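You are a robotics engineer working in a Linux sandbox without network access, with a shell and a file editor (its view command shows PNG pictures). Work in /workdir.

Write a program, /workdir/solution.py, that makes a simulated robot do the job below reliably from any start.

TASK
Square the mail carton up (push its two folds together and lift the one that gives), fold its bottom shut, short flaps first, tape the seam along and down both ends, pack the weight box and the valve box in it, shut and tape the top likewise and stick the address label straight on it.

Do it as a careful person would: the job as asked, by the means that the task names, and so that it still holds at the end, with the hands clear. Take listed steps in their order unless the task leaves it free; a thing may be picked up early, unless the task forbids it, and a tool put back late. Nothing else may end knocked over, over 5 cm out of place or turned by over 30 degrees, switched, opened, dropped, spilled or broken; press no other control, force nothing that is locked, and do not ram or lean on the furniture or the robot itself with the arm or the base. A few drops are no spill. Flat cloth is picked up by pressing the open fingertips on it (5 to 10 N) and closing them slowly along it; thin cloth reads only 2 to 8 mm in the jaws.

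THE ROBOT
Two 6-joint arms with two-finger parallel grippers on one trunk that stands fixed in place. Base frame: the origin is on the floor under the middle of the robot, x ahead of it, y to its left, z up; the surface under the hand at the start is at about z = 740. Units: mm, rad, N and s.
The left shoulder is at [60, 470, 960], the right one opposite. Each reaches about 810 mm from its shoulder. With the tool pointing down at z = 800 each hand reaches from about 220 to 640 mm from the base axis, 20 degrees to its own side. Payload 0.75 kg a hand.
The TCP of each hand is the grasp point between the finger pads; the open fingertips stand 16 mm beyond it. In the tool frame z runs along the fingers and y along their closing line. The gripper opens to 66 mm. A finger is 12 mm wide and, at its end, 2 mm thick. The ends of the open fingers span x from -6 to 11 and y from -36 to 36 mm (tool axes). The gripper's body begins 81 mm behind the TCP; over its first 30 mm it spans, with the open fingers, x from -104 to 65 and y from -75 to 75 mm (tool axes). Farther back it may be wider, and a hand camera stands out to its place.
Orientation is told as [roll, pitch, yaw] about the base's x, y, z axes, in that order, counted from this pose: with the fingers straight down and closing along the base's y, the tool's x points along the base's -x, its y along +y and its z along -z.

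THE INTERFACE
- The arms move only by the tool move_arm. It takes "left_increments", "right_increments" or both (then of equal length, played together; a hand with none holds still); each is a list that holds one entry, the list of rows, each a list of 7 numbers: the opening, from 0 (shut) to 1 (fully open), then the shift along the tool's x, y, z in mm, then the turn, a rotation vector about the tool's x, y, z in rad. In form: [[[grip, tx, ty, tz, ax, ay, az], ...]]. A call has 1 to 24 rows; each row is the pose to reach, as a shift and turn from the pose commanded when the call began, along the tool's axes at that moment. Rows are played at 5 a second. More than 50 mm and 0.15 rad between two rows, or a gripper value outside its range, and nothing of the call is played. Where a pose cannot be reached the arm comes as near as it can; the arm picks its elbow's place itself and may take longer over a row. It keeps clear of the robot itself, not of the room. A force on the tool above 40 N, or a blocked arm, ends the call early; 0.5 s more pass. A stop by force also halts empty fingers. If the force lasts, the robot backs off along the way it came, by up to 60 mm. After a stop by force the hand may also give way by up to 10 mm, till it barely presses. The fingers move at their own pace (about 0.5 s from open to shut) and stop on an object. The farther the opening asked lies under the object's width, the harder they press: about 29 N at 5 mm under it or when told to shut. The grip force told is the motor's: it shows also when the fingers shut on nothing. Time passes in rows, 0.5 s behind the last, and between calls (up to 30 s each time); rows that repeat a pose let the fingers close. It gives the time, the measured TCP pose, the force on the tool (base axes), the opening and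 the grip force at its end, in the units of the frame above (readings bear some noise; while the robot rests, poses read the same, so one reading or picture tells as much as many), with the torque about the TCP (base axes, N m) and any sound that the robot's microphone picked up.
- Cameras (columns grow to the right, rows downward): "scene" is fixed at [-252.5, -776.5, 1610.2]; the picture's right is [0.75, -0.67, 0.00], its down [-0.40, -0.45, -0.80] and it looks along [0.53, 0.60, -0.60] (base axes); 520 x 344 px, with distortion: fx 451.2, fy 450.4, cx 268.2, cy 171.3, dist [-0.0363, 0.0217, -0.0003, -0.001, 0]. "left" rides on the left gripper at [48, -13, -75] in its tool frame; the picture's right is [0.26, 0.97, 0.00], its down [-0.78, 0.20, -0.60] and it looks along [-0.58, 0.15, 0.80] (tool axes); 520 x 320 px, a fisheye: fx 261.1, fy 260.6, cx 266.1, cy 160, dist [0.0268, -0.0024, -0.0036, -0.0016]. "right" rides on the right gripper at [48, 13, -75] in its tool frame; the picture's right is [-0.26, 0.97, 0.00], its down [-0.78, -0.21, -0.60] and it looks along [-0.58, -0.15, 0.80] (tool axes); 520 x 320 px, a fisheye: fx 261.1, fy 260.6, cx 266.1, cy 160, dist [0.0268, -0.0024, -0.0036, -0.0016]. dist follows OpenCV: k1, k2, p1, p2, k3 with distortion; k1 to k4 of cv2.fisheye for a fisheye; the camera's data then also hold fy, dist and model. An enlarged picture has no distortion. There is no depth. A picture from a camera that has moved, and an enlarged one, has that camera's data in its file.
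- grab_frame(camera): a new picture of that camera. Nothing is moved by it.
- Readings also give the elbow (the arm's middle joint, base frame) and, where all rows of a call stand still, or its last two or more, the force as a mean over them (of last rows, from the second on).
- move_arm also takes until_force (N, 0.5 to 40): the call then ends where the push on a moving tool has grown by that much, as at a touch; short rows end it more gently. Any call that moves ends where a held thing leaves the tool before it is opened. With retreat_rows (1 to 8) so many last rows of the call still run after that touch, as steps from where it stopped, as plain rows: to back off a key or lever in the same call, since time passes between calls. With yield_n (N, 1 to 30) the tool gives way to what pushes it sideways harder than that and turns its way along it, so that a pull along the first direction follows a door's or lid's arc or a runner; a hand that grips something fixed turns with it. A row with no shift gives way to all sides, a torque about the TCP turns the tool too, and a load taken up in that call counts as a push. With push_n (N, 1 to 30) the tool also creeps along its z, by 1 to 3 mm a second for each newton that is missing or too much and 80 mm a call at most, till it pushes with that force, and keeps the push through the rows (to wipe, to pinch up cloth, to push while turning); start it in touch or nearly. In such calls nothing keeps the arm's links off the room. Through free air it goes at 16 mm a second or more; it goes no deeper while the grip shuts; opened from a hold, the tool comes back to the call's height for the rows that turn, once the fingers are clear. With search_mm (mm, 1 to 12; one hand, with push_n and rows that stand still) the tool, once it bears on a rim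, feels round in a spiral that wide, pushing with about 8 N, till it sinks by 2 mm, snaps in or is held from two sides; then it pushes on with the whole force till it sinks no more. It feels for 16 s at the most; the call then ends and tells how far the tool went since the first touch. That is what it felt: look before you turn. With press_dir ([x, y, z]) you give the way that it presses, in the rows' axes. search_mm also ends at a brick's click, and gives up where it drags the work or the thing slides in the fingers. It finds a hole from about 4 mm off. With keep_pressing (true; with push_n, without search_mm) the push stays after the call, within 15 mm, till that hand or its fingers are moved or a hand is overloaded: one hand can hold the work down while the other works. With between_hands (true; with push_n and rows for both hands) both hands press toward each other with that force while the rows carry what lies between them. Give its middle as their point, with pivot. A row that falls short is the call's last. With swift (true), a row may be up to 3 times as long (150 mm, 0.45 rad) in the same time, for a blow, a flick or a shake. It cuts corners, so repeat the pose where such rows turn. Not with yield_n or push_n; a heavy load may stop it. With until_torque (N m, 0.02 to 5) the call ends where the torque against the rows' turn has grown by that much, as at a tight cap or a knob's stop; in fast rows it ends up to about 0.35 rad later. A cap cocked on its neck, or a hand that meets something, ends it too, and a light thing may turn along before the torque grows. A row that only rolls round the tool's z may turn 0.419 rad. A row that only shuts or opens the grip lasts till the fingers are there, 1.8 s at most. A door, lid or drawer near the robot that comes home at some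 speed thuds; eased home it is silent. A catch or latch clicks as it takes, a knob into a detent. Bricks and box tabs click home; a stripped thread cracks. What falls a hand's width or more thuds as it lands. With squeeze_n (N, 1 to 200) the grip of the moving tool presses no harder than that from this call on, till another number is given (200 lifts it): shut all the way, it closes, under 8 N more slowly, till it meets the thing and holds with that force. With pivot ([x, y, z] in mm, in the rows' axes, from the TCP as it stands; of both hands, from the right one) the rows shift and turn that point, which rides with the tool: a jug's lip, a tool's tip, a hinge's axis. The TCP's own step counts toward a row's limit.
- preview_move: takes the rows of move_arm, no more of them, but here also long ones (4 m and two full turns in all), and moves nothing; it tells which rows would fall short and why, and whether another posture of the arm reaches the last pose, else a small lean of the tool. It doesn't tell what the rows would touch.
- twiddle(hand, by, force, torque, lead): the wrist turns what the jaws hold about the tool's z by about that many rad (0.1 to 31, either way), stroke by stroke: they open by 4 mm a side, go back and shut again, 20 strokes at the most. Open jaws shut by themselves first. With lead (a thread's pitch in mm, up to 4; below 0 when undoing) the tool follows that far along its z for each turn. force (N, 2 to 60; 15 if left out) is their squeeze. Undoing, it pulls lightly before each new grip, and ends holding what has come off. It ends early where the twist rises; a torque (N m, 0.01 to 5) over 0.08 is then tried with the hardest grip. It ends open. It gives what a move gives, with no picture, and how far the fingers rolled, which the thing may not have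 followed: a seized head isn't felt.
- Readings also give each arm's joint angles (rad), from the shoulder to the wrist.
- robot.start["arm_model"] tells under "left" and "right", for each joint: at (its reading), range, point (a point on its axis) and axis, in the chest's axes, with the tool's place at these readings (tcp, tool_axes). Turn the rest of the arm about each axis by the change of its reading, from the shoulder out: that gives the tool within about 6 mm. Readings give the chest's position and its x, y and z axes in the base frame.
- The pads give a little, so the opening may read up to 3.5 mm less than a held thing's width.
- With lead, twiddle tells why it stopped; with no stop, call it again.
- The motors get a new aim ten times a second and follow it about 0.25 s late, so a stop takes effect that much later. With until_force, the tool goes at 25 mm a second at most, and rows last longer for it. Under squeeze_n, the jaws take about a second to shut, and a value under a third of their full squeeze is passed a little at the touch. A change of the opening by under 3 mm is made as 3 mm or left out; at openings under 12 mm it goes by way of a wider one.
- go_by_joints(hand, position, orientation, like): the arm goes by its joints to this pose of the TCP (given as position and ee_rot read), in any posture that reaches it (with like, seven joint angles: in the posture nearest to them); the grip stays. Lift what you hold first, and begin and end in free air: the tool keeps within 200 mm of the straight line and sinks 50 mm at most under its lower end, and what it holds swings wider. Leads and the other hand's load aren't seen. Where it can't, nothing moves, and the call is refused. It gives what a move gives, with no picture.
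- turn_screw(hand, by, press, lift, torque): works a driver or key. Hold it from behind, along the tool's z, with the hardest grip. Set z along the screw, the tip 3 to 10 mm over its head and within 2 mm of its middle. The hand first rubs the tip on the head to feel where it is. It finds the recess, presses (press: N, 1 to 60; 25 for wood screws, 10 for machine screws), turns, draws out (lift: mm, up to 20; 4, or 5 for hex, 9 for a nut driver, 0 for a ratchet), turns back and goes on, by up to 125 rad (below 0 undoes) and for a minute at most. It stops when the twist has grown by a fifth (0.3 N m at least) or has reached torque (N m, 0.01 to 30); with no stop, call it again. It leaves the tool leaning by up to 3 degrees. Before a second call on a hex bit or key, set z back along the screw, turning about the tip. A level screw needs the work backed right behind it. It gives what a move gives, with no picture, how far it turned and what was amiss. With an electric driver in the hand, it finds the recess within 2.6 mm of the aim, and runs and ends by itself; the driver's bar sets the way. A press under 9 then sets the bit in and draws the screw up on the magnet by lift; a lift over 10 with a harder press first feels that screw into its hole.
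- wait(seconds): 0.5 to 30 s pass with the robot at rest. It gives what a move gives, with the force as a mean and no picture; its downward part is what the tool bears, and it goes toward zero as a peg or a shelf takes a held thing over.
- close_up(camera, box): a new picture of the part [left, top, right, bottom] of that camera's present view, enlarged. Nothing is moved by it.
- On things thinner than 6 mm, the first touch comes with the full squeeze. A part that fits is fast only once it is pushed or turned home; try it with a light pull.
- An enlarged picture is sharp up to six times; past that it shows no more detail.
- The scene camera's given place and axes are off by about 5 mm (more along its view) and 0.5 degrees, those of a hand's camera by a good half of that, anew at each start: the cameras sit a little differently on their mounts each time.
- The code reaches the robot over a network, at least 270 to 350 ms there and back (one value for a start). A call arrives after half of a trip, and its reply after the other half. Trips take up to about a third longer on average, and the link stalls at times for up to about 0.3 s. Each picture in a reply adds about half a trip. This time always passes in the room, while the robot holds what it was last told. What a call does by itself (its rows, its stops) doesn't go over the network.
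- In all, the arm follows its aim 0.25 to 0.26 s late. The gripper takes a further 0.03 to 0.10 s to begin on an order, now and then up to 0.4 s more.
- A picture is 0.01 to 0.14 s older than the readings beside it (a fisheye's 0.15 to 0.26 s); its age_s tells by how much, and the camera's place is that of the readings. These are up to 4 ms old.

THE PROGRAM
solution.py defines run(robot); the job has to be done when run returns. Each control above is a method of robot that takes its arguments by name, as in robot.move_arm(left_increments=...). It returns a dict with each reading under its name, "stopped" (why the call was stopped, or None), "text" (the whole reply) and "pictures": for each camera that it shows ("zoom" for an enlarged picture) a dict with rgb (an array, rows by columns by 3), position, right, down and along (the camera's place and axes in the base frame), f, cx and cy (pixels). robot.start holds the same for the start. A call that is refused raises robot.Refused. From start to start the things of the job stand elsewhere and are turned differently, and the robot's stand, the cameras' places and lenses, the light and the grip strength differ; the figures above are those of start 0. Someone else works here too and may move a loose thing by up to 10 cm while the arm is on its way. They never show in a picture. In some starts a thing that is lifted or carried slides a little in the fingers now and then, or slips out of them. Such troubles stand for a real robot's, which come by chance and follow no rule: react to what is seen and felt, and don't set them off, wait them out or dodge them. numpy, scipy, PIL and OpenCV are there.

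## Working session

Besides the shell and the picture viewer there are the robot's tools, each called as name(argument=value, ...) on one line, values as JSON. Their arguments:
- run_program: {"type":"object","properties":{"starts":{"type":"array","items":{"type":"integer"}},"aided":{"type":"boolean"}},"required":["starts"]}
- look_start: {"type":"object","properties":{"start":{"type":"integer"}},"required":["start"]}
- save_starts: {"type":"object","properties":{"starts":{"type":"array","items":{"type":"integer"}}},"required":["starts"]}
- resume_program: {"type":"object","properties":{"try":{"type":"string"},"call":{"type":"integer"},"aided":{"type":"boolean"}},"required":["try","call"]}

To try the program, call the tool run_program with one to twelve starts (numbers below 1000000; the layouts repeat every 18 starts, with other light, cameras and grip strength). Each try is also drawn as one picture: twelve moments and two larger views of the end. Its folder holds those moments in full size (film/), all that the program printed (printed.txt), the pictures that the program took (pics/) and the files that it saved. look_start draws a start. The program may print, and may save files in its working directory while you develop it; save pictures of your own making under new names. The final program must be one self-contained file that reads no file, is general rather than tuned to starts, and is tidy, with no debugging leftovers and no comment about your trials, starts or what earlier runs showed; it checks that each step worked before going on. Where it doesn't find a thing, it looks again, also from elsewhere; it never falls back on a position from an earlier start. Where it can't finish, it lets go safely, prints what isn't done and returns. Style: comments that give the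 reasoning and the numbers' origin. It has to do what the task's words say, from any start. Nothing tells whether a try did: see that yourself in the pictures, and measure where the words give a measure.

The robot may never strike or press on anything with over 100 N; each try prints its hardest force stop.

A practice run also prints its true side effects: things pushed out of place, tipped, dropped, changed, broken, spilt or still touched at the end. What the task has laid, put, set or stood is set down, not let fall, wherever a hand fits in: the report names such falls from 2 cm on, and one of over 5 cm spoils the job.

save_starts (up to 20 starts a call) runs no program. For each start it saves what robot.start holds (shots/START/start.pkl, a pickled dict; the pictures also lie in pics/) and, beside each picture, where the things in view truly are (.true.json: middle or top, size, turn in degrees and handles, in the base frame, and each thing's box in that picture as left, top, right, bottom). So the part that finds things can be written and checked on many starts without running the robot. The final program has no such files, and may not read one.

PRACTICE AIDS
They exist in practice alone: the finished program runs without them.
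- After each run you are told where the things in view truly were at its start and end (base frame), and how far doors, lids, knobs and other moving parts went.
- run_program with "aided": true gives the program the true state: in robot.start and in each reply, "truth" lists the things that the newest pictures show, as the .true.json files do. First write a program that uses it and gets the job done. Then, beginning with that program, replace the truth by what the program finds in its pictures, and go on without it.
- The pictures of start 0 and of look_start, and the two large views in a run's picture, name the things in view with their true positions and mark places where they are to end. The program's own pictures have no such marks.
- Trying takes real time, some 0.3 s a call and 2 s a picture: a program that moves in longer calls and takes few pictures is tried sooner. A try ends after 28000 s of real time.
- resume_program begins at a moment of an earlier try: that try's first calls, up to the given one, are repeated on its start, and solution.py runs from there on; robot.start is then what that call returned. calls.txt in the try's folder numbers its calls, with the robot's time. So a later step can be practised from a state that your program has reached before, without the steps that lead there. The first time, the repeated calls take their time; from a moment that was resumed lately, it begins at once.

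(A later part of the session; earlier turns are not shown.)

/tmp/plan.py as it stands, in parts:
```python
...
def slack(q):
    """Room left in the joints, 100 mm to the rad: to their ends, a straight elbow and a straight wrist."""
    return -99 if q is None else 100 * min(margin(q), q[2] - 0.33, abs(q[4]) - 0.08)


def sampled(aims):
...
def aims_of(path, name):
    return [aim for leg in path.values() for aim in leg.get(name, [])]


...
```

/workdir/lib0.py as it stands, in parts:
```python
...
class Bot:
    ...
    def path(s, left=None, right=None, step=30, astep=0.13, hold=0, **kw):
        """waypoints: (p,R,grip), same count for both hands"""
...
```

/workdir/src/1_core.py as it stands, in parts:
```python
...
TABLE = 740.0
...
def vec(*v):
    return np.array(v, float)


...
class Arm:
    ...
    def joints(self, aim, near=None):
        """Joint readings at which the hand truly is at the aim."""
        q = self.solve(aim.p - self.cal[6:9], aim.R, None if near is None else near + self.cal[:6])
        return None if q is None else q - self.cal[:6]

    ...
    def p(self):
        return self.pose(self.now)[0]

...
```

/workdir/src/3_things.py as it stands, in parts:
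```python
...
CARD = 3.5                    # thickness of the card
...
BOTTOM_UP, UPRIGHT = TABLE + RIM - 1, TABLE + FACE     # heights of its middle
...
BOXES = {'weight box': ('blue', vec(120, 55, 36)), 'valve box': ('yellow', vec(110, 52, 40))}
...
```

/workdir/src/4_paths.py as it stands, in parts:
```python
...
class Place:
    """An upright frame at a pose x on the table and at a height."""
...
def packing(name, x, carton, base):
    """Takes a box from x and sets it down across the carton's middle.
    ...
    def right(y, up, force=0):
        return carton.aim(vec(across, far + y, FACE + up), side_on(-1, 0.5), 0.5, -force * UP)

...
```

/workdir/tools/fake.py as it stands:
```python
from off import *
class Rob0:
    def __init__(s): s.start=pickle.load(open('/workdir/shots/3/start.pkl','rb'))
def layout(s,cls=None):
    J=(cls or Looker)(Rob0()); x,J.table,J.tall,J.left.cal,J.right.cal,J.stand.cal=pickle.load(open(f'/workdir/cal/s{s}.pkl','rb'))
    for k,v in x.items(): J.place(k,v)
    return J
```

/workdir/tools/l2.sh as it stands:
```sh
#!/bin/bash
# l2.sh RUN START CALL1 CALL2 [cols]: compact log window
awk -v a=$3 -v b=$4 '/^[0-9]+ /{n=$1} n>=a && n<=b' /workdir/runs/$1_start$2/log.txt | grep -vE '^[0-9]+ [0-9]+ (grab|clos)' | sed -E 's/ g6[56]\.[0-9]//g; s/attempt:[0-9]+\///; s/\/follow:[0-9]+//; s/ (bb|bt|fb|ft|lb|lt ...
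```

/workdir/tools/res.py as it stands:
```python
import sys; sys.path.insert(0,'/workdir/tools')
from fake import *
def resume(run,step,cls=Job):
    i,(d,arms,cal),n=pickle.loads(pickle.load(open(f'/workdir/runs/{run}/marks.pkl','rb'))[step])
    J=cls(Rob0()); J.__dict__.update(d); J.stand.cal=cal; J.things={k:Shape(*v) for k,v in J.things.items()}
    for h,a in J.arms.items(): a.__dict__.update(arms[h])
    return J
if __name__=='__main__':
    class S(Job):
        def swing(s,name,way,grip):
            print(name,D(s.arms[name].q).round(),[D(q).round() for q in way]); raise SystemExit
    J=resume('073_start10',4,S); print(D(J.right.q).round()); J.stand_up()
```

```bash
cd /workdir && sed -n 545,680p runs/083_start40/log.txt | grep -vE '^[0-9]+ [0-9]+ (grab|clos)' | sed -E 's/attempt:[0-9]+\///; s/ (bb|bt|fb|ft|lb|lt|rb|rt)-?[01]\b//g' | cut -c1-230 | sed -n 1,45p
```

```text
481 1100 take_box:66/follow:31 l[359 312 800] e[1 0 -1] F[7 -3 -4] g65.9
482 1102 take_box:66/follow:31 l[363 313 773] e[1 0 0] F[-6 2 4] g65.9
483 1104 carry:109/take_box:68 l[364 313 773] e[2 0 0] F[-7 3 2] g54.4
484 1106 take_box:70/follow:31 l[362 314 776] e[0 2 -5] F[1 1 -11] g54.4
485 1112 carry:110/follow:31 l[359 31 774] e[-1 1 -7] F[-3 8 -2] g54.4 | K[397 -196 792] y19 t90 bb90 bt-24 fb90 ft-22 lb90 lw88 rb90
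486 1113 set_down:79/follow:31 l[360 29 774] e[0 -1 2] F[-1 1 14] g54.4
487 1114 carry:111/set_down:82 l[360 29 772] e[0 -1 0] F[0 -1 3] g65.9
488 1116 set_down:83/follow:31 l[359 28 860] e[-1 -2 -3] F[-1 2 -6] g65.9
@ carry weight box {'goal': array([360.,  30.,   0.]), 'grasp': Grasp(shift=0, pitch=0.15, turn=0, lean=0), 'back': 0, 'up': 10} 12.0
489 1120 put_inside:155/rest:39 l[327 420 1049] e[0 -1 1] F[7 -2 3] g65.9 | K[396 -196 792] y19 t90 bt-24 rb90
490 1124 pack:135/put_inside:156 r[249 -265 1043] e[0 -3 0] F[6 5 4] g65.9 | K[396 -196 792] y19 t90 bb90 bt-24 fb90 ft-22 lb90 lw88 rb90
@ look carton [396 -195 18 2 1 -22 -24] err [-0.7 0.6 -0.9] n322 w0.00 s0.5 | K[396 -196 792] y19 t90 bb90 bt-24 fb90 ft-22 lb90 lw88 rb90
494 1132 take_box:65/close_in:44 r[360 30 846] e[0 0 3] F[1 4 3] g65.9 | K[397 -196 792] y19 t90 bb90 bt-24 fb90 ft-22 lb90 lw88 rb90
@ look weight box [361 29 0] err [0.7 -1. -0.5] n209 w0.01 s0.4 |
498 1135 take_box:65/close_in:47 r[361 30 800] e[1 0 -1] F[-8 -14 2] g65.9
@ look weight box [361 29 0] err [1.5 -1.1 -0.2] n168 w0.01 s0.3 |
501 1138 take_box:66/follow:31 r[363 29 800] e[2 0 -1] F[-1 -1 1] g65.9
502 1139 take_box:66/follow:31 r[363 27 770] e[1 -2 -3] F[0 2 4] g65.9
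503 1142 put_inside:157/take_box:68 r[362 26 767] e[1 -3 -6] F[-7 -11 3] g54.4
504 1144 take_box:70/follow:31 r[361 24 779] e[0 -5 -14] F[1 1 -11] g54.4
505 1145 put_inside:158/follow:31 r[353 11 784] e[0 0 0] F[-6 -12 -3] g54.4 STOPPED stopped in row 5 (right hand): the force on the tool passed its limit at 40 N (the reading
@ TROUBLE an arm was stopped on its way ['pack:135', 'put_inside:158', 'follow:31', 'move:-1246', 'play:-1281', 'go_on:-1275']
506 1151 recover:589 r[360 33 799] e[0 3 -2] F[-1 -3 -4] g65.9
507 1152 recover:594/back_out:563 r[360 35 806] e[1 2 -3] F[-1 -2 -5] g65.9
508 1153 recover:594/back_out:563 l[326 421 1058] e[0 0 -1] F[-3 1 -5] g65.9
509 1154 recover:601/rest:39 l[326 421 1048] e[-1 1 1] F[2 1 4] g65.9
510 1159 recover:601/rest:39 r[392 -493 1045] e[-1 0 -4] F[9 -1 2] g65.9 | K[397 -196 792] y19 t90 bb90 bt-24 fb90 ft-22
511 1161 recover:601/rest:39 r[331 -559 1043] e[-1 1 -7] F[8 -1 2] g65.9 | K[396 -196 792] y19 t90 bt-24
512 1165 pack:134 r[319 -298 965] e[1 0 -2] F[0 0 5] g65.9 | K[397 -196 792] y19 t90 bb90 bt-24 fb90 ft-22 lb90 lw88
@ inside weight box False
514 1169 put_inside:151/rest:39 r[330 -560 1043] e[-2 1 -7] F[1 0 -6] g65.9 | K[396 -196 792] y19 t90 bt-24 rb90
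515 1172 pack:135/put_inside:152 l[261 54 888] e[1 3 -2] F[-5 9 0] g65.9 | K[396 -196 792] y19 t90 bb90 bt-24 fb90 ft-22 lb90 lw88
@ look weight box [358 31 0] err [-0.6 -0.5 -0.3] n315 w0.01 s0.3 |
518 1177 put_inside:155/rest:39 l[326 420 1047] e[-1 -1 -1] F[7 -2 1] g65.9 | K[396 -196 792] y19 t90 bt-24 rb90
519 1181 pack:135/put_inside:156 r[298 -324 1039] e[-1 0 -4] F[7 4 4] g65.9 | K[396 -196 792] y19 t90 bb90 bt-24 fb90 ft-22 lb90 lw88 rb90
@ look carton [396 -196 18 2 0 -22 -24] err [-0.1 -0.7 -1.1] n367 w0.00 s0.4 | K[396 -196 792] y19 t90 bb90 bt-24 fb90 ft-22 lb90 lw88 rb90
523 1188 take_box:65/close_in:44 r[360 33 844] e[1 2 1] F[-8 -14 1] g65.9 | K[397 -196 792] y19 t90 bb90 bt-24 fb90 ft-22 lb90 lw88 rb90
@ look weight box [360 31 -1] err [0.9 -0.9 -0.9] n207 w0.01 s0.3 |
527 1191 take_box:65/close_in:47 r[359 32 800] e[1 0 -1] F[5 8 -3] g65.9
@ look weight box [361 31 -1] err [1.7 -1.4 -0.5] n175 w0.01 s0.3 |
530 1194 take_box:66/follow:31 r[360 31 800] e[-1 0 -1] F[-5 -8 -2] g65.9
531 1195 take_box:66/follow:31 r[360 29 770] e[-1 -1 -3] F[0 2 2] g65.9
532 1198 put_inside:157/take_box:68 r[361 29 769] e[1 -2 -4] F[2 2 5] g54.4
533 1200 take_box:70/follow:31 r[360 26 778] e[-1 -4 -15] F[0 -1 -9] g54.4
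534 1201 put_inside:158/follow:31 r[351 14 784] e[0 0 0] F[-8 -15 -3] g54.4 STOPPED stopped in row 5 (right hand): the force on the tool passed its limit at 40 N (the reading
```

```bash
cd /workdir && cat src/3_things.py | sed -n 55,141p; python3 - <<'E'
import sys; sys.path.insert(0,'tools')
from res import *
J=resume('083_start40',9)
print(J.x)
print(BOXES)
E
```

```text
    return shape(carton_blocks(x[3], x[4:7], lower), vec(x[0], x[1], height), rz(x[2]), 'card')


def solid(body, yaw):
    """One block round the whole shape."""
    points = corners(body).reshape(-1, 3) @ rz(yaw)
    low, high = points.min(0), points.max(0)
    return shape([((low + high) / 2, EYE, (high - low) / 2)], ZERO, rz(yaw))


BOXES = {'weight box': ('blue', vec(120, 55, 36)), 'valve box': ('yellow', vec(110, 52, 40))}


def box(name, x, base=TABLE, less=0):
    colour, size = BOXES[name]
    return shape([((size - less)[2] / 2 * UP, EYE, (size - less) / 2)], vec(x[0], x[1], base), rz(x[2]), colour)


def box_seen(name, x, base=TABLE):
    return box(name, x, base, vec(0.7, 0.7, 3.3))      # its colour ends short of its edges


LABEL_Z = TABLE + 75          # height of the label on its feeder
LABEL_HALF = vec(57, 38, 0.3)


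def label(x, z=LABEL_Z):
    """The label, whose white blooms by 1 mm; its x points from the free end into the feeder."""
    return shape([(ZERO, EYE, LABEL_HALF + (1, 1, 0))], vec(x[0], x[1], z - 1), rz(x[2]), 'white')


PINCH = 19        # mm of the label's free end that the jaws take


def pinching(skew):
    """Axes of a hand that pinches the label, in the label's frame."""
    return rz(skew) @ rx(-np.pi / 2) @ ry(np.pi / 2)


def label_held(x):
    """The label in the tool frame, by the hand's skew, its shift along and across, and two droops."""
    R, p, blocks = EYE, ZERO, []
    for droop in (0, *x[3:]):
        R = R @ ry(droop)
        blocks.append((p + 19 * R[:, 0], R, (19.5, 39, 0.3)))
        p = p + 38 * R[:, 0]
    axes = pinching(x[0]).T
    return shape(blocks, TIP - axes @ vec(PINCH + x[1], x[2], 0), axes, 'white')


def feeder(x):
    """The feeder and the label's free end, which is rigid and must not be pressed on."""
    return shape([((26, 0, -37.5), EYE, (59, 60, 37.5)), (ZERO, EYE, LABEL_HALF + 4 * UP)],
                 vec(x[0], x[1], LABEL_Z), rz(x[2]))


# The tape gun's frame: x towards its nose, z along the roller's axis, up as it lies.
GUN_Z = TABLE + 29
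ROLLER = vec(141, -50.5, 0)           # the roller's middle
ROLLER_R = 12
HANDLE = ((-88, -17, 0), EYE, (62.5, 10, 13.5))
HUB = [((36, 10.5, 25), rz(a), (36, 7.2, 0.5)) for a in np.arange(8) * np.pi / 8]      # a disc
GUN_RED = shape([HANDLE] + HUB, ZERO, EYE, 'red')
GUN_BULK = shape([HANDLE, ((120, -38, 0), EYE, (33, 25, 29))]
                 + [((37, 10, 0), rz(a), (53, 22, 29)) for a in np.arange(4) * np.pi / 4], ZERO, EYE)


def gun(x, part=GUN_RED):
    return moved(part, vec(x[0], x[1], GUN_Z), rz(x[2]))


PLATFORM = shape([((0, 0, 805), EYE, (181, 700, 34))], ZERO, EYE)      # the robot's own, with its margin


@lru_cache(None)
def hand(name, grip):
    """A gripper in its tool frame: rail, housing, camera, wrist and the tapering fingers."""
    jaw, lens = 33 * grip, -13 * SIDE[name]
    spans = [((-25, -75, -111), (25, 75, -81)), ((-104, -22, -135), (-25, 22, -85)),
             ((25, lens - 9, -100), (62, lens + 9, -66)), ((-32, -32, -230), (32, 32, -111))]
    for tip, root, half, thick in ((16, 0, 7, 5), (0, -15, 9, 10), (-15, -32, 12, 17), (-32, -50, 15, 24),
                                   (-50, -81, 20, 38)):
        spans += [((-half, jaw, root), (half, jaw + thick, tip)), ((-half, -jaw - thick, root), (half, -jaw, tip))]
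    body = shape([(np.add(a, b) / 2, EYE, np.subtract(b, a) / 2) for a, b in spans], ZERO, EYE)
    return body, cloud(body)


{'carton': array([ 395.5, -196.4,    0.3,    0. ,    0. ,   -0.4,   -0.4]), 'weight box': array([365. , 310.1,   0. ]), 'valve box': array([365. , 490.1,   0. ]), 'label': array([613.3, 180.1,   0. ]), 'tape gun': array([ 465.4, -587.3,    0.2])}
{'weight box': ('blue', array([120.,  55.,  36.])), 'valve box': ('yellow', array([110.,  52.,  40.]))}
```

```bash
cd /workdir && ls runs/083_start40/ runs/083_start40/film | head -40; grep -n "def distance" -A22 src/2_see.py; grep -n "def cloud" -A16 src/2_see.py
```

```text
runs/083_start40/:
calls.txt
film
film.png
log.txt
marks.pkl
pics
printed.txt
solution.py
truth.json
views.pkl

runs/083_start40/film:
00_0s.png
01_44s.png
02_113s.png
03_189s.png
04_331s.png
05_534s.png
06_829s.png
07_1023s.png
08_1266s.png
09_1565s.png
10_2044s.png
11_2484s.png
153:def distance(points, body):
154-    """From the nearest of the points to the shape; negative inside it."""
155-    d = np.abs((points - body.middle[:, None]) @ body.axes) - body.half[:, None]
156-    return (np.linalg.norm(np.maximum(d, 0), axis=2) + np.minimum(d.max(2), 0)).min()
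157-
158-
159-def edge_planes(body, eye, block, point, along):
160-    """Rays from the eye to points on the blocks' edges, and the planes through eye and edge."""
161-    ray = body.middle[block] + np.einsum('nij,nj->ni', body.axes[block], point * body.half[block]) - eye
162-    return unit(ray), unit(np.cross(ray, np.einsum('nij,nj->ni', body.axes[block], along)))
163-
164-
165-def silhouette(body, eye):
166-    """Points every 6 mm on those edges that bound the shape as seen from the eye."""
167-    local = np.einsum('nji,nj->ni', body.axes, eye - body.middle)
168-    facing = (local[:, None] * EDGE_MIDDLES > body.half[:, None]).sum(2)
169-    block, edge = np.nonzero(facing == 1)
170-    along = 1 - np.abs(EDGE_MIDDLES[edge])
171-    count = 1 + ((along * body.half[block]).sum(1) / 3).astype(int)
172-    t = np.concatenate([(2 * np.arange(n) + 1) / n - 1 for n in count])
173-    block, edge, along = (np.repeat(a, count, 0) for a in (block, edge, along))
174-    point = EDGE_MIDDLES[edge] + t[:, None] * along
175-    ray, normal = edge_planes(body, eye, block, point, along)
144:def cloud(body):
145-    """Points on the faces of a shape's blocks, 20 mm apart at most."""
146-    points = []
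147-    for middle, axes, half in zip(*body[:3]):
148-        grid = np.stack(np.meshgrid(*[np.linspace(-1, 1, 2 + int(h / 10)) for h in half]), -1).reshape(-1, 3)
149-        points.append(middle + (grid[np.abs(grid).max(1) == 1] * half) @ axes.T)
150-    return np.vstack(points)
151-
152-
153-def distance(points, body):
154-    """From the nearest of the points to the shape; negative inside it."""
155-    d = np.abs((points - body.middle[:, None]) @ body.axes) - body.half[:, None]
156-    return (np.linalg.norm(np.maximum(d, 0), axis=2) + np.minimum(d.max(2), 0)).min()
157-
158-
159-def edge_planes(body, eye, block, point, along):
160-    """Rays from the eye to points on the blocks' edges, and the planes through eye and edge."""
```

View /workdir/runs/083_start40/film/08_1266s.png

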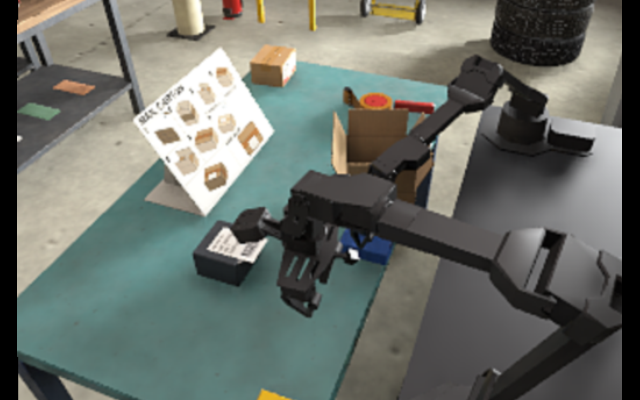

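```bash
cd /workdir && grep -E "^505 " runs/083_start40/log.txt | cut -c1-900; bash tools/l2.sh 083 40 585 602 200; for s in 36 37 38 39 42 52; do echo $s; grep -E "take_box:70" runs/083_start$s/log.txt | grep ' r\[' | cut -c1-100; done; ls runs/083_start40/pics | sed -n 1,3p
```

```text
505 1145 put_inside:158/follow:31 r[353 11 784] e[0 0 0] F[-6 -12 -3] g54.4 STOPPED stopped in row 5 (right hand): the force on the tool passed its limit at 40 N (the reading
@ look weight box [357 32 -1] err [1.2 -0.9 -0.2] n202 w0.01 s0.3 |
587 1309 take_box:65/close_in:47 r[355 34 798] e[-1 1 -3] F[7 12 -3]
588 1310 take_box:65/close_in:47 r[356 31 798] e[0 -1 -3] F[7 13 -3]
589 1311 take_box:65/close_in:47 r[357 31 802] e[1 -1 1] F[-1 -2 -5]
590 1312 take_box:65/close_in:47 r[356 34 803] e[0 1 2] F[5 8 -3]
@ look weight box [358 32 -1] err [2.4 -1.2 0. ] n168 w0.01 s0.3 |
593 1314 take_box:66 r[360 34 803] e[2 2 2] F[-1 -1 0]
594 1316 take_box:66 r[359 29 771] e[0 -3 -2] F[-5 -9 3]
595 1318 put_inside:157/take_box:68 r[360 30 771] e[1 -2 -2] F[-8 -13 4] g54.4
596 1320 take_box:70 r[359 28 783] e[0 -4 -10] F[2 5 -9] g54.4
597 1325 put_inside:158 r[387 -199 964] e[-5 -2 -9] F[9 7 -3] g54.4
598 1326 pack:135/put_inside:160 r[389 -200 967] e[-3 -4 -6] F[1 1 -10] g54.4
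599 1327 pack:135/put_inside:160 r[392 -197 974] e[0 0 2] F[-7 -6 -8] g54.4
600 1328 pack:135/put_inside:160 r[393 -196 976] e[1 0 3] F[-4 -3 -5] g54.4
601 1329 pack:135/put_inside:160 r[393 -195 974] e[1 2 1] F[0 1 -1] g54.4
36
398 913 take_box:70/follow:31 r[279 -5 784] e[-3 -2 -9] F[0 -1 -9] g54.2
447 1001 take_box:70/follow:31 r[289 13 797] e[3 1 0] F[4 6 -6] g50.8
37
366 844 take_box:70/follow:31 r[282 -4 784] e[-3 -2 -9] F[2 5 -9] g54.4
415 934 take_box:70/follow:31 r[286 0 796] e[0 1 -1] F[2 4 -6] g51.0
38
388 917 take_box:70/follow:31 r[279 1 783] e[-3 1 -10] F[0 2 -10] g54.3
441 1011 take_box:70/follow:31 r[281 0 796] e[-2 0 -1] F[1 0 -7] g51.1
39
387 867 take_box:70/follow:31 r[285 -3 785] e[-1 -3 -8] F[-2 -2 -10] g54.3
438 955 take_box:70/follow:31 r[286 -5 794] e[0 -2 -3] F[0 -1 -7] g50.8
42
370 876 take_box:70/follow:31 r[282 -3 787] e[-1 -3 -6] F[-1 -1 -9] g54.4
420 966 take_box:70/follow:31 r[290 0 796] e[0 0 -1] F[0 0 -6] g50.9
52
369 839 take_box:70/follow:31 r[338 44 782] e[-3 -1 -11] F[4 8 -10] g54.5
426 937 take_box:70/follow:31 r[341 27 792] e[-1 0 -5] F[1 -2 -7] g51.0
000_left.json
000_left.png
000_right.json
```

```bash
cd /workdir && grep -nE "^ *50[3-6]\b" runs/083_start40/calls.txt | cut -c1-700; grep -n "STOPPED" src/dev.py; python3 - <<'E'
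import sys; sys.path.insert(0,'tools')
from res import *
J=resume('083_start40',9)
x=vec(361,29,0); c=Place(J.x['carton'],UPRIGHT)
path=packing('weight box',x,c,TABLE+CARD)
q=None
for a in sampled(aims_of(path,'right')):
    q=J.right.joints(a,q); print(a.p.round(),q.round(2),round(slack(q),1))
E
```

```text
503:503 1142.0 s move_arm
504:504 1143.6 s move_arm
505:505 1145.2 s move_arm
506:506 1150.7 s move_arm
42:        if r.get('stopped'): o+=' STOPPED '+r['stopped'][:90]
[361.  29. 843.] [ 1.1  0.9  0.8 -0.1  1.3  1.1] 30.4
[361.  29. 822.] [ 1.1  0.9  0.9 -0.1  1.3  1.1] 32.9
[361.  29. 801.] [ 1.1  1.   0.9 -0.1  1.2  1.1] 34.7
[361.  29. 787.] [ 1.1  1.   0.9 -0.1  1.2  1.1] 33.1
[361.  29. 773.] [ 1.1  1.   0.9 -0.1  1.2  1.1] 29.7
[361.  29. 793.] [ 1.1  1.   0.9 -0.1  1.2  1.1] 34.5
[361.  29. 813.] [ 1.1  0.9  0.9 -0.1  1.2  1.1] 33.8
[361.  29. 833.] [ 1.1  0.9  0.9 -0.1  1.3  1.1] 31.7
[358.  25. 853.] [ 1.1  0.9  0.9 -0.1  1.3  1.1] 35.1
[355.  21. 873.] [ 1.1  0.8  0.9 -0.1  1.3  1. ] 37.7
[352.  17. 893.] [ 1.1  0.8  0.9 -0.1  1.4  1. ] 39.6
[348.  13. 913.] [ 1.1  0.7  0.9 -0.1  1.4  0.9] 40.6
[345.   9. 933.] [ 1.1  0.7  0.9 -0.1  1.4  0.8] 40.8
[342.   5. 953.] [ 1.1  0.7  0.9 -0.1  1.4  0.8] 40.2
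[339.   1. 973.] [ 1.1  0.6  0.9 -0.1  1.5  0.8] 38.8
[344. -19. 973.] [ 1.1  0.6  1.  -0.1  1.4  0.7] 52.5
[350. -39. 973.] [ 1.   0.5  1.1 -0.1  1.4  0.7] 65.7
[355. -59. 973.] [ 1.   0.5  1.2 -0.1  1.3  0.7] 78.5
[360. -79. 973.] [ 1.   0.4  1.3 -0.1  1.3  0.6] 90.8
[365. -98. 973.] [ 0.9  0.3  1.4 -0.1  1.3  0.6] 102.5
[ 371. -118.  973.] [ 0.9  0.3  1.4 -0.1  1.3  0.6] 113.7
[ 376. -138.  973.] [ 0.8  0.3  1.5 -0.1  1.2  0.5] 124.2
[ 381. -158.  973.] [ 0.8  0.2  1.6 -0.1  1.2  0.5] 134.1
[ 386. -178.  973.] [ 0.8  0.2  1.6 -0.1  1.2  0.5] 143.3
[ 392. -198.  973.] [ 0.7  0.2  1.6 -0.1  1.2  0.4] 149.3
[ 392. -198.  953.] [ 0.7  0.2  1.7 -0.1  1.1  0.4] 152.0
[ 392. -198.  933.] [ 0.7  0.2  1.7 -0.1  1.1  0.4] 148.7
[ 392. -198.  913.] [ 0.7  0.2  1.8 -0.1  1.   0.4] 142.7
[ 392. -198.  894.] [ 0.7  0.3  1.8 -0.1  0.9  0.4] 133.8
[ 392. -198.  874.] [ 0.7  0.3  1.8 -0.1  0.9  0.4] 125.1
[ 392. -198.  854.] [ 0.7  0.3  1.8 -0.1  0.8  0.4] 116.5
[ 392. -198.  834.] [ 0.7  0.4  1.9 -0.1  0.8  0.4] 108.1
[ 392. -198.  814.] [ 0.7  0.4  1.9 -0.1  0.7  0.5] 99.9
[ 392. -198.  794.] [ 0.7  0.5  1.9 -0.1  0.7  0.5] 91.9
[ 392. -198.  776.] [ 0.7  0.5  1.9 -0.1  0.6  0.5] 84.5
[ 392. -198.  776.] [ 0.7  0.5  1.9 -0.1  0.6  0.5] 84.5
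[ 392. -198.  797.] [ 0.7  0.5  1.9 -0.1  0.7  0.5] 93.1
[ 392. -198.  819.] [ 0.7  0.4  1.9 -0.1  0.7  0.5] 101.9
[ 392. -198.  841.] [ 0.7  0.4  1.9 -0.1  0.8  0.4] 111.1
[ 392. -198.  863.] [ 0.7  0.3  1.8 -0.1  0.8  0.4] 120.5
[ 392. -198.  885.] [ 0.7  0.3  1.8 -0.1  0.9  0.4] 130.1
[ 392. -198.  907.] [ 0.7  0.2  1.8 -0.1  1.   0.4] 139.9
[ 392. -198.  929.] [ 0.7  0.2  1.7 -0.1  1.1  0.4] 147.9
[ 392. -198.  951.] [ 0.7  0.2  1.7 -0.1  1.1  0.4] 151.7
[ 392. -198.  973.] [ 0.7  0.2  1.6 -0.1  1.2  0.4] 149.3
```

```bash
cd /workdir && sed -n 295,346p runs/083_start40/log.txt | sed -E 's/attempt:[0-9]+\///; s/ (bb|bt|fb|ft|lb|lt|rb|rt)-?[01]\b//g' | cut -c1-250
```

```text
260 584 grab:right take_gun:358/close_in:48 | K[398 -210 876] y35 t90 bb90 fb90 lb92 lw89
261 584 clos:scene take_gun:358/close_in:48
@ look tape gun [486 -528 9] err [0.4 -1.7 -0.7] n222 w0.00 s0.2 |
262 586 take_gun:359/follow:31 r[447 -551 805] e[-1 1 -1] F[6 -1 -4] g59.8
263 588 take_gun:359/follow:31 r[449 -552 771] e[1 0 0] F[2 -1 4] g59.8
264 592 seal:440/take_gun:361 r[449 -552 771] e[1 0 0] F[4 -1 4] g22.1
265 597 take_gun:366/follow:31 r[444 -548 914] e[-3 3 -7] F[9 -2 -7] g21.8
266 599 seal:440/take_gun:367 r[443 -549 913] e[-4 3 -8] F[6 -2 -8] g21.8
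267 604 seal:441/tape:416 r[526 -455 1142] e[-3 0 -6] F[-8 2 -10] g21.8
268 610 seal:441/tape:416 r[554 -428 1082] e[-6 0 -3] F[0 -1 0] g21.8
269 610 seal:441/tape:417 r[559 -427 1080] e[-1 1 -5] F[-11 1 -6] g21.8
270 612 seal:441/tape:417 r[561 -428 1082] e[1 -1 -3] F[0 1 -8] g21.8
271 612 seal:441/tape:417 r[561 -429 1083] e[1 -1 -2] F[-1 0 -10] g21.8
272 614 seal:441/tape:417 r[561 -429 1083] e[1 -2 -2] F[2 1 -10] g21.8
273 614 grab:left tape:418/gun_held:409
274 614 grab:right tape:418/gun_held:409 | K[399 -210 876] y35 t90 bb90 fb90 lb92 lw89 rb93
275 614 clos:scene tape:418/gun_held:409
@ held [ 55.2 -49.2 -18.2  -3.2] n 163 w0.00 sig [0.4 0.5 0.1 0.4] est c [ 30.7 -18.2  38.6] h [-19.5  -0.6 -33.7] true c [ 32.3 -15.5  36. ] h [-22.7   2.2 -39.3]
276 617 tape:424/follow:31 r[565 -446 1024] e[0 0 4] F[-11 3 -7] g21.8
277 618 seal:441/tape:425 r[566 -447 1022] e[1 0 2] F[-7 3 -4] g21.8
278 619 seal:441/tape:425 r[565 -447 1020] e[-1 0 0] F[0 0 -2] g21.8
279 622 tape:426/follow:31 r[541 -412 1026] e[-1 1 -4] F[16 -9 -4] g24.4 | K[392 -208 876] y31 t90 bb90 bt2 fb90 lb92 lw89 rb93
280 624 tape:426/follow:31 r[540 -411 1062] e[-2 2 -8] F[4 -5 -10] g24.8 heard: rip
281 630 tape:426/follow:31 r[533 -403 1085] e[-2 -2 -3] F[-2 1 3] g22.3 heard: snap, rip
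282 631 tape:426/follow:31 r[535 -407 1079] e[-2 -2 -6] F[-3 0 4] g22.9
283 636 tape:426/follow:31 r[473 -315 1116] e[-1 -1 -4] F[10 0 8] g22.9 heard: rip, rip, rip
284 640 tape:426/follow:31 r[439 -269 1128] e[-2 -3 -1] F[7 1 8] g22.9 heard: rip
285 645 tape:427/follow:31 l[417 -97 941] e[1 1 1] F[6 -4 26] g0.0
286 650 tape:428/follow:31 r[376 -176 1133] e[1 -4 4] F[-3 -8 4] g21.8 heard: rip, rip | K[392 -208 876] y31 t90 bb90 fb90 lb92 lw89 rb93
287 656 tape:428/follow:31 r[313 -82 1111] e[1 -3 0] F[-1 -10 1] g22.9 heard: rip, rip
288 660 tape:428/follow:31 r[268 -19 1090] e[0 -2 0] F[0 -13 2] g23.1 heard: rip, rip
289 666 tape:428/follow:31 r[235 27 1052] e[-3 -1 -2] F[1 -18 -8] g21.8
290 667 tape:428/follow:31 r[234 28 1042] e[-3 0 -1] F[0 3 -1] g21.8
291 669 tape:428/follow:31 r[246 15 1045] e[2 -4 -7] F[-1 22 -5] g23.3 | K[396 -209 877] y34 t90 bb90 fb90 lb92 lw89 rb93
292 671 tape:428/follow:31 r[247 14 1011] e[3 -5 -1] F[-3 6 0] g23.3 | K[398 -210 877] y35 t90 bb90 fb90 lb92 lw89 rb93
293 677 tape:429/follow:31 r[288 -48 1109] e[-2 -1 -3] F[-1 2 -9] g23.1 heard: snap | K[400 -210 877] y36 t90 bb90 fb90 lb92 lw89 rb93
294 680 tape:429/follow:31 r[310 -80 1177] e[-2 -1 -3] F[0 2 -8] g23.1
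295 684 tape:430/follow:31 l[406 -81 1000] e[2 1 0] F[10 -12 0] g0.0 r[500 -358 1198] e[-3 -1 1] F[-9 -2 -12] g22.1 | K[401 -210 876] y36 t90 bb90 fb90 lb92 lw89 rb93
296 690 seal:443/lay_gun:379 r[498 -503 1054] e[1 9 6] F[0 -1 0] g21.8
297 694 seal:443/lay_gun:379 r[429 -611 917] e[2 1 -4] F[0 -1 0] g21.8
298 699 lay_gun:380/follow:31 r[430 -610 770] e[3 2 -1] F[-1 -2 5] g21.8
299 702 lay_gun:384/follow:31 r[431 -610 770] e[4 2 -1] F[-1 0 0] g59.8
300 704 lay_gun:385/follow:31 r[430 -610 882] e[3 2 1] F[0 1 -5] g59.8
301 710 seal:444 r[413 -430 1008] e[1 1 0] F[1 0 -5] g65.7
302 713 seal:444 r[359 -362 1069] e[0 -1 2] F[0 0 -5] g65.7
303 716 seal:444 l[272 -44 988] e[2 -1 2] F[6 -14 1] g65.7
304 716 grab:left seal:444 | K[400 -210 876] y36 t90 bb90 fb90 lb92 lw89 rb93
305 716 grab:right seal:444 | K[400 -210 876] y36 t90 bb90 fb90 lb92 lw89 rb93
306 716 clos:scene seal:444
@ look carton [401 -211 36 -1 88 89 91] err [0.2 -1.1 0.5] n433 w0.00 s0.3 | K[400 -210 876] y36 t90 bb90 fb90 lb92 lw89 rb93
@ tape lies False
@ TROUBLE the tape did not take all along ['seal:444', 'check:-1511']
```

```bash
cd /workdir && grep -nB4 "tape lies" runs/083_start40/log.txt | grep -E "grab|clos|tape lies" | cut -c1-60; python3 tools/unf.py 083_start40 304,305,306
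```

```text
341-304 716 grab:left attempt:607/seal:444 | K[400 -210 876]
342-305 716 grab:right attempt:607/seal:444 | K[400 -210 876
343-306 716 clos:scene attempt:607/seal:444
345:@ tape lies False
464-414 975 grab:left attempt:607/seal:444 | K[412 -200 876]
465-415 975 grab:right attempt:607/seal:444
466-416 975 clos:scene attempt:607/seal:444
468:@ tape lies True
902-790 1730 grab:left attempt:607/seal:444
903-791 1730 grab:right attempt:607/seal:444
904-792 1730 clos:scene attempt:607/seal:444
906:@ tape lies False
1041-912 2012 grab:left attempt:607/seal:444
1042-913 2012 grab:right attempt:607/seal:444
1043-914 2012 clos:scene attempt:607/seal:444
1045:@ tape lies False
1186-1041 2307 grab:left attempt:607/seal:444
1187-1042 2307 grab:right attempt:607/seal:444
1188-1043 2307 clos:scene attempt:607/seal:444
1190:@ tape lies False
```

```bash
cd /workdir && python3 tools/unf.py 083_start40 304,305,306 083_start40 414,415,416 083_start40 790,791,792 083_start40 912,913,914 083_start40 1041,1042,1043; for w in "385 403" "760 778" "883 900" "1010 1030"; do bash tools/l2.sh 083 40 $w 150; echo; done
```

```text
385 873 seal:441/tape:425 r[556 -453 1021] e[2 0 1] F[1 0 -1] g21.8
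386 874 seal:441/tape:425 r[555 -452 1018] e[0 1 -2] F[12 -4 -3] g21.8
387 875 seal:441/tape:425 r[555 -452 1017] e[0 1 -2] F[5 -1 -7] g21.8
388 876 seal:441/tape:425 r[555 -453 1019] e[0 0 -1] F[13 -4 -3] g21.8
389 878 tape:426 r[533 -416 1029] e[1 0 -1] F[16 -9 -5] g23.3 heard: rip | K[401 -198 876] y31 t90 bb90 fb90 lb91 lw89 rb93
390 881 tape:426 r[530 -414 1067] e[-2 2 -3] F[4 -6 -11] g23.9 | K[400 -198 877] y31 t90 bb90 fb90 lb91 lw89 rb93
391 887 tape:426 r[523 -405 1090] e[-3 0 2] F[0 1 5] g21.8 heard: snap, rip | K[401 -198 876] y31 t90 bb90 fb90 lb91 lw89 rb93
392 888 tape:426 r[527 -412 1080] e[-2 -1 -3] F[-1 0 4] g22.9 | K[400 -199 876] y31 t90 bb90 fb90 lb91 lw89 rb93
393 893 tape:426 r[470 -319 1116] e[-3 -2 -3] F[9 0 8] g23.1 | K[400 -199 876] y31 t90 bb90 fb90 lb92 lw89 rb93
394 897 tape:426 r[439 -269 1127] e[-3 -4 0] F[5 1 6] g23.1
395 902 tape:427 l[429 -94 942] e[0 1 2] F[8 -7 24] g0.0
396 907 tape:428 r[383 -172 1133] e[0 -5 6] F[-4 -7 4] g21.8 heard: snap, rip, rip | K[400 -199 876] y31 t90 bb90 fb90 lb92 lw89 rb93
397 913 tape:428 r[324 -73 1112] e[0 -3 2] F[0 -10 -1] g22.9 heard: rip, rip
398 917 tape:428 r[285 -7 1091] e[0 -3 3] F[-1 -15 0] g23.1 heard: rip, rip, rip
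399 923 tape:428 r[254 39 1058] e[-4 -2 4] F[-2 -18 -7] g21.8
400 924 tape:428 r[254 40 1046] e[-4 0 3] F[1 22 -1] g21.8
401 926 tape:428 r[266 26 1052] e[1 -4 -1] F[-3 26 -2] g23.3 heard: rip | K[410 -201 877] y36 t90 bb90 bt-2 fb90 lb92 lw89 rb93
402 928 tape:428 r[268 25 1016] e[4 -5 3] F[-3 10 -3] g23.3 heard: rip | K[411 -201 877] y37 t90 bb90 bt-3 fb90 lb92 lw89 rb93
403 934 tape:429 r[304 -44 1120] e[-4 -2 1] F[0 1 -8] g23.1 heard: snap

760 1632 seal:441/tape:417 r[552 -431 1002] e[0 0 0] F[-1 1 -10] g21.8
@ held [ 54.8 -50.8 -17.2  -4.2] n 148 w0.00 sig [0.4 0.4 0.2 0.4] est c [ 32.7 -17.2  39.1] h [-18.    0.4 -32.8] true c [ 35.  -15.6  37.7] h [-20.9
764 1635 tape:424 r[558 -452 941] e[2 0 3] F[-11 3 -4] g21.8
765 1636 seal:441/tape:425 r[557 -452 939] e[1 -1 1] F[2 0 0] g21.8
766 1639 tape:426 r[538 -419 946] e[1 -3 -1] F[15 -9 -8] g23.5 heard: rip, snap, rip
767 1641 tape:426 r[537 -415 982] e[-1 0 -5] F[4 -6 -11] g24.6 heard: snap, rip
768 1647 tape:426 r[531 -406 1006] e[0 -2 0] F[2 0 6] g22.1 heard: snap, rip
769 1648 tape:426 r[532 -409 1000] e[-1 -2 -3] F[-2 0 4] g22.5
770 1654 tape:426 r[480 -311 1034] e[-2 -3 -4] F[10 1 5] g22.9
771 1657 tape:426 r[453 -261 1046] e[-3 -4 -1] F[-1 -2 -2] g22.9
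772 1662 tape:427 l[452 -84 858] e[2 3 1] F[-6 5 23] g0.0
773 1668 tape:428 r[403 -160 1052] e[1 -6 5] F[-4 -7 6] g21.8 heard: snap
774 1673 tape:428 r[351 -59 1031] e[1 -5 1] F[-3 -11 3] g22.9
775 1678 tape:428 r[317 10 1010] e[2 -4 1] F[-2 -16 2] g22.9 heard: rip, rip
776 1683 tape:428 r[295 51 986] e[0 0 11] F[1 14 -2] g21.8
777 1685 tape:428 r[307 35 983] e[5 -4 -2] F[0 28 -5] g23.5 heard: rip
778 1687 tape:428 r[308 35 948] e[6 -4 3] F[-2 7 0] g23.5 heard: rip, snap, rip

883 1915 tape:424 r[560 -460 947] e[2 -2 2] F[-10 3 -6] g21.8
884 1916 seal:441/tape:425 r[560 -458 944] e[1 -1 0] F[1 0 -2] g21.8
885 1917 seal:441/tape:425 r[558 -455 945] e[-1 2 0] F[8 -2 -6] g21.8
886 1918 seal:441/tape:425 r[558 -457 943] e[-1 1 -1] F[6 -2 -6] g21.8
887 1920 seal:441/tape:425 r[560 -458 944] e[1 -1 -1] F[-2 0 -8] g21.8
888 1922 tape:426 r[540 -419 953] e[2 0 -3] F[13 -9 -6] g24.8 heard: rip
889 1925 tape:426 r[538 -416 989] e[-1 2 -6] F[3 -6 -12] g25.6
890 1930 tape:426 r[536 -416 1017] e[4 -9 3] F[5 -6 7] g22.3 heard: snap, rip
891 1932 tape:426 r[539 -424 1009] e[3 -12 0] F[-2 -7 10] g21.8
892 1937 tape:426 r[493 -333 1051] e[9 -18 6] F[15 -7 11] g24.1
893 1941 tape:426 r[463 -275 1052] e[9 -16 -2] F[8 -8 -2] g34.6
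894 1946 tape:427 l[452 -86 858] e[2 2 1] F[11 -8 22] g0.0 | K[394 -173 792] y21 t90 bb90 bt90 fb90 ft90 lb90 lt91 lw88 rt93
895 1952 tape:428 r[395 -153 1041] e[-4 1 -13] F[-5 -8 -4] g22.1 heard: snap | K[393 -173 792] y21 t90 bb90 bt90 fb90 ft90 lb90 lt91 lw88 rt93
896 1957 tape:428 r[342 -53 1022] e[-3 0 -13] F[-3 -12 -4] g21.8
897 1962 tape:428 r[307 16 998] e[-2 -1 -14] F[-1 -18 -2] g22.3
898 1967 tape:428 r[289 48 990] e[-4 2 5] F[3 22 3] g21.8
899 1969 tape:428 r[313 24 989] e[12 -9 -8] F[3 22 -4] g21.8
900 1971 tape:428 r[313 23 956] e[12 -10 -1] F[0 3 2] g21.8

1010 2208 seal:441/tape:417 r[549 -435 1002] e[0 -1 0] F[11 0 -4] g21.8
@ held [ 53.9 -56.4 -17.6  -5.6] n 157 w0.00 sig [0.4 0.4 0.2 0.3] est c [ 37.8 -17.6  42.3] h [-14.1  -0.  -28.8] true c [ 39.9 -15.9  40.3] h [-17.5
1014 2211 tape:424 r[557 -459 949] e[2 -1 6] F[-10 3 -5] g21.8
1015 2212 seal:441/tape:425 r[557 -458 945] e[2 0 2] F[-5 2 -3] g21.8
1016 2213 seal:441/tape:425 r[554 -457 942] e[-1 0 -1] F[0 0 -1] g21.8
1017 2216 tape:426 r[536 -417 951] e[0 1 -3] F[13 -8 -6] g25.0 heard: rip
1018 2218 tape:426 r[534 -415 986] e[-2 4 -6] F[3 -4 -11] g26.0
1019 2224 tape:426 r[529 -407 1011] e[-1 0 -1] F[1 -1 5] g22.1
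1020 2225 tape:426 r[531 -414 1000] e[-2 -2 -7] F[-3 1 4] g23.1
1021 2231 tape:426 r[482 -314 1038] e[-3 -1 -5] F[8 0 7] g23.1 heard: snap
1022 2234 tape:426 r[454 -260 1052] e[-3 -2 -1] F[-1 -3 1] g23.1
1023 2240 tape:427 l[454 -87 857] e[1 1 0] F[-6 4 22] g0.0
1024 2246 tape:428 r[406 -155 1056] e[2 -3 4] F[-1 -6 10] g22.1
1025 2251 tape:428 r[355 -52 1031] e[2 -3 -2] F[0 -12 6] g23.1
1026 2255 tape:428 r[319 17 1005] e[1 -4 -6] F[-2 -16 3] g23.9
1027 2261 tape:428 r[302 50 978] e[-2 -1 -6] F[3 22 -4] g21.8
1028 2262 tape:428 r[315 32 987] e[5 -5 -9] F[1 26 -4] g24.1
1029 2265 tape:428 r[311 38 975] e[1 1 19] F[-3 26 19] g23.5
1030 2271 tape:429 r[340 -27 1050] e[-2 0 -6] F[4 15 -1] g21.8
```

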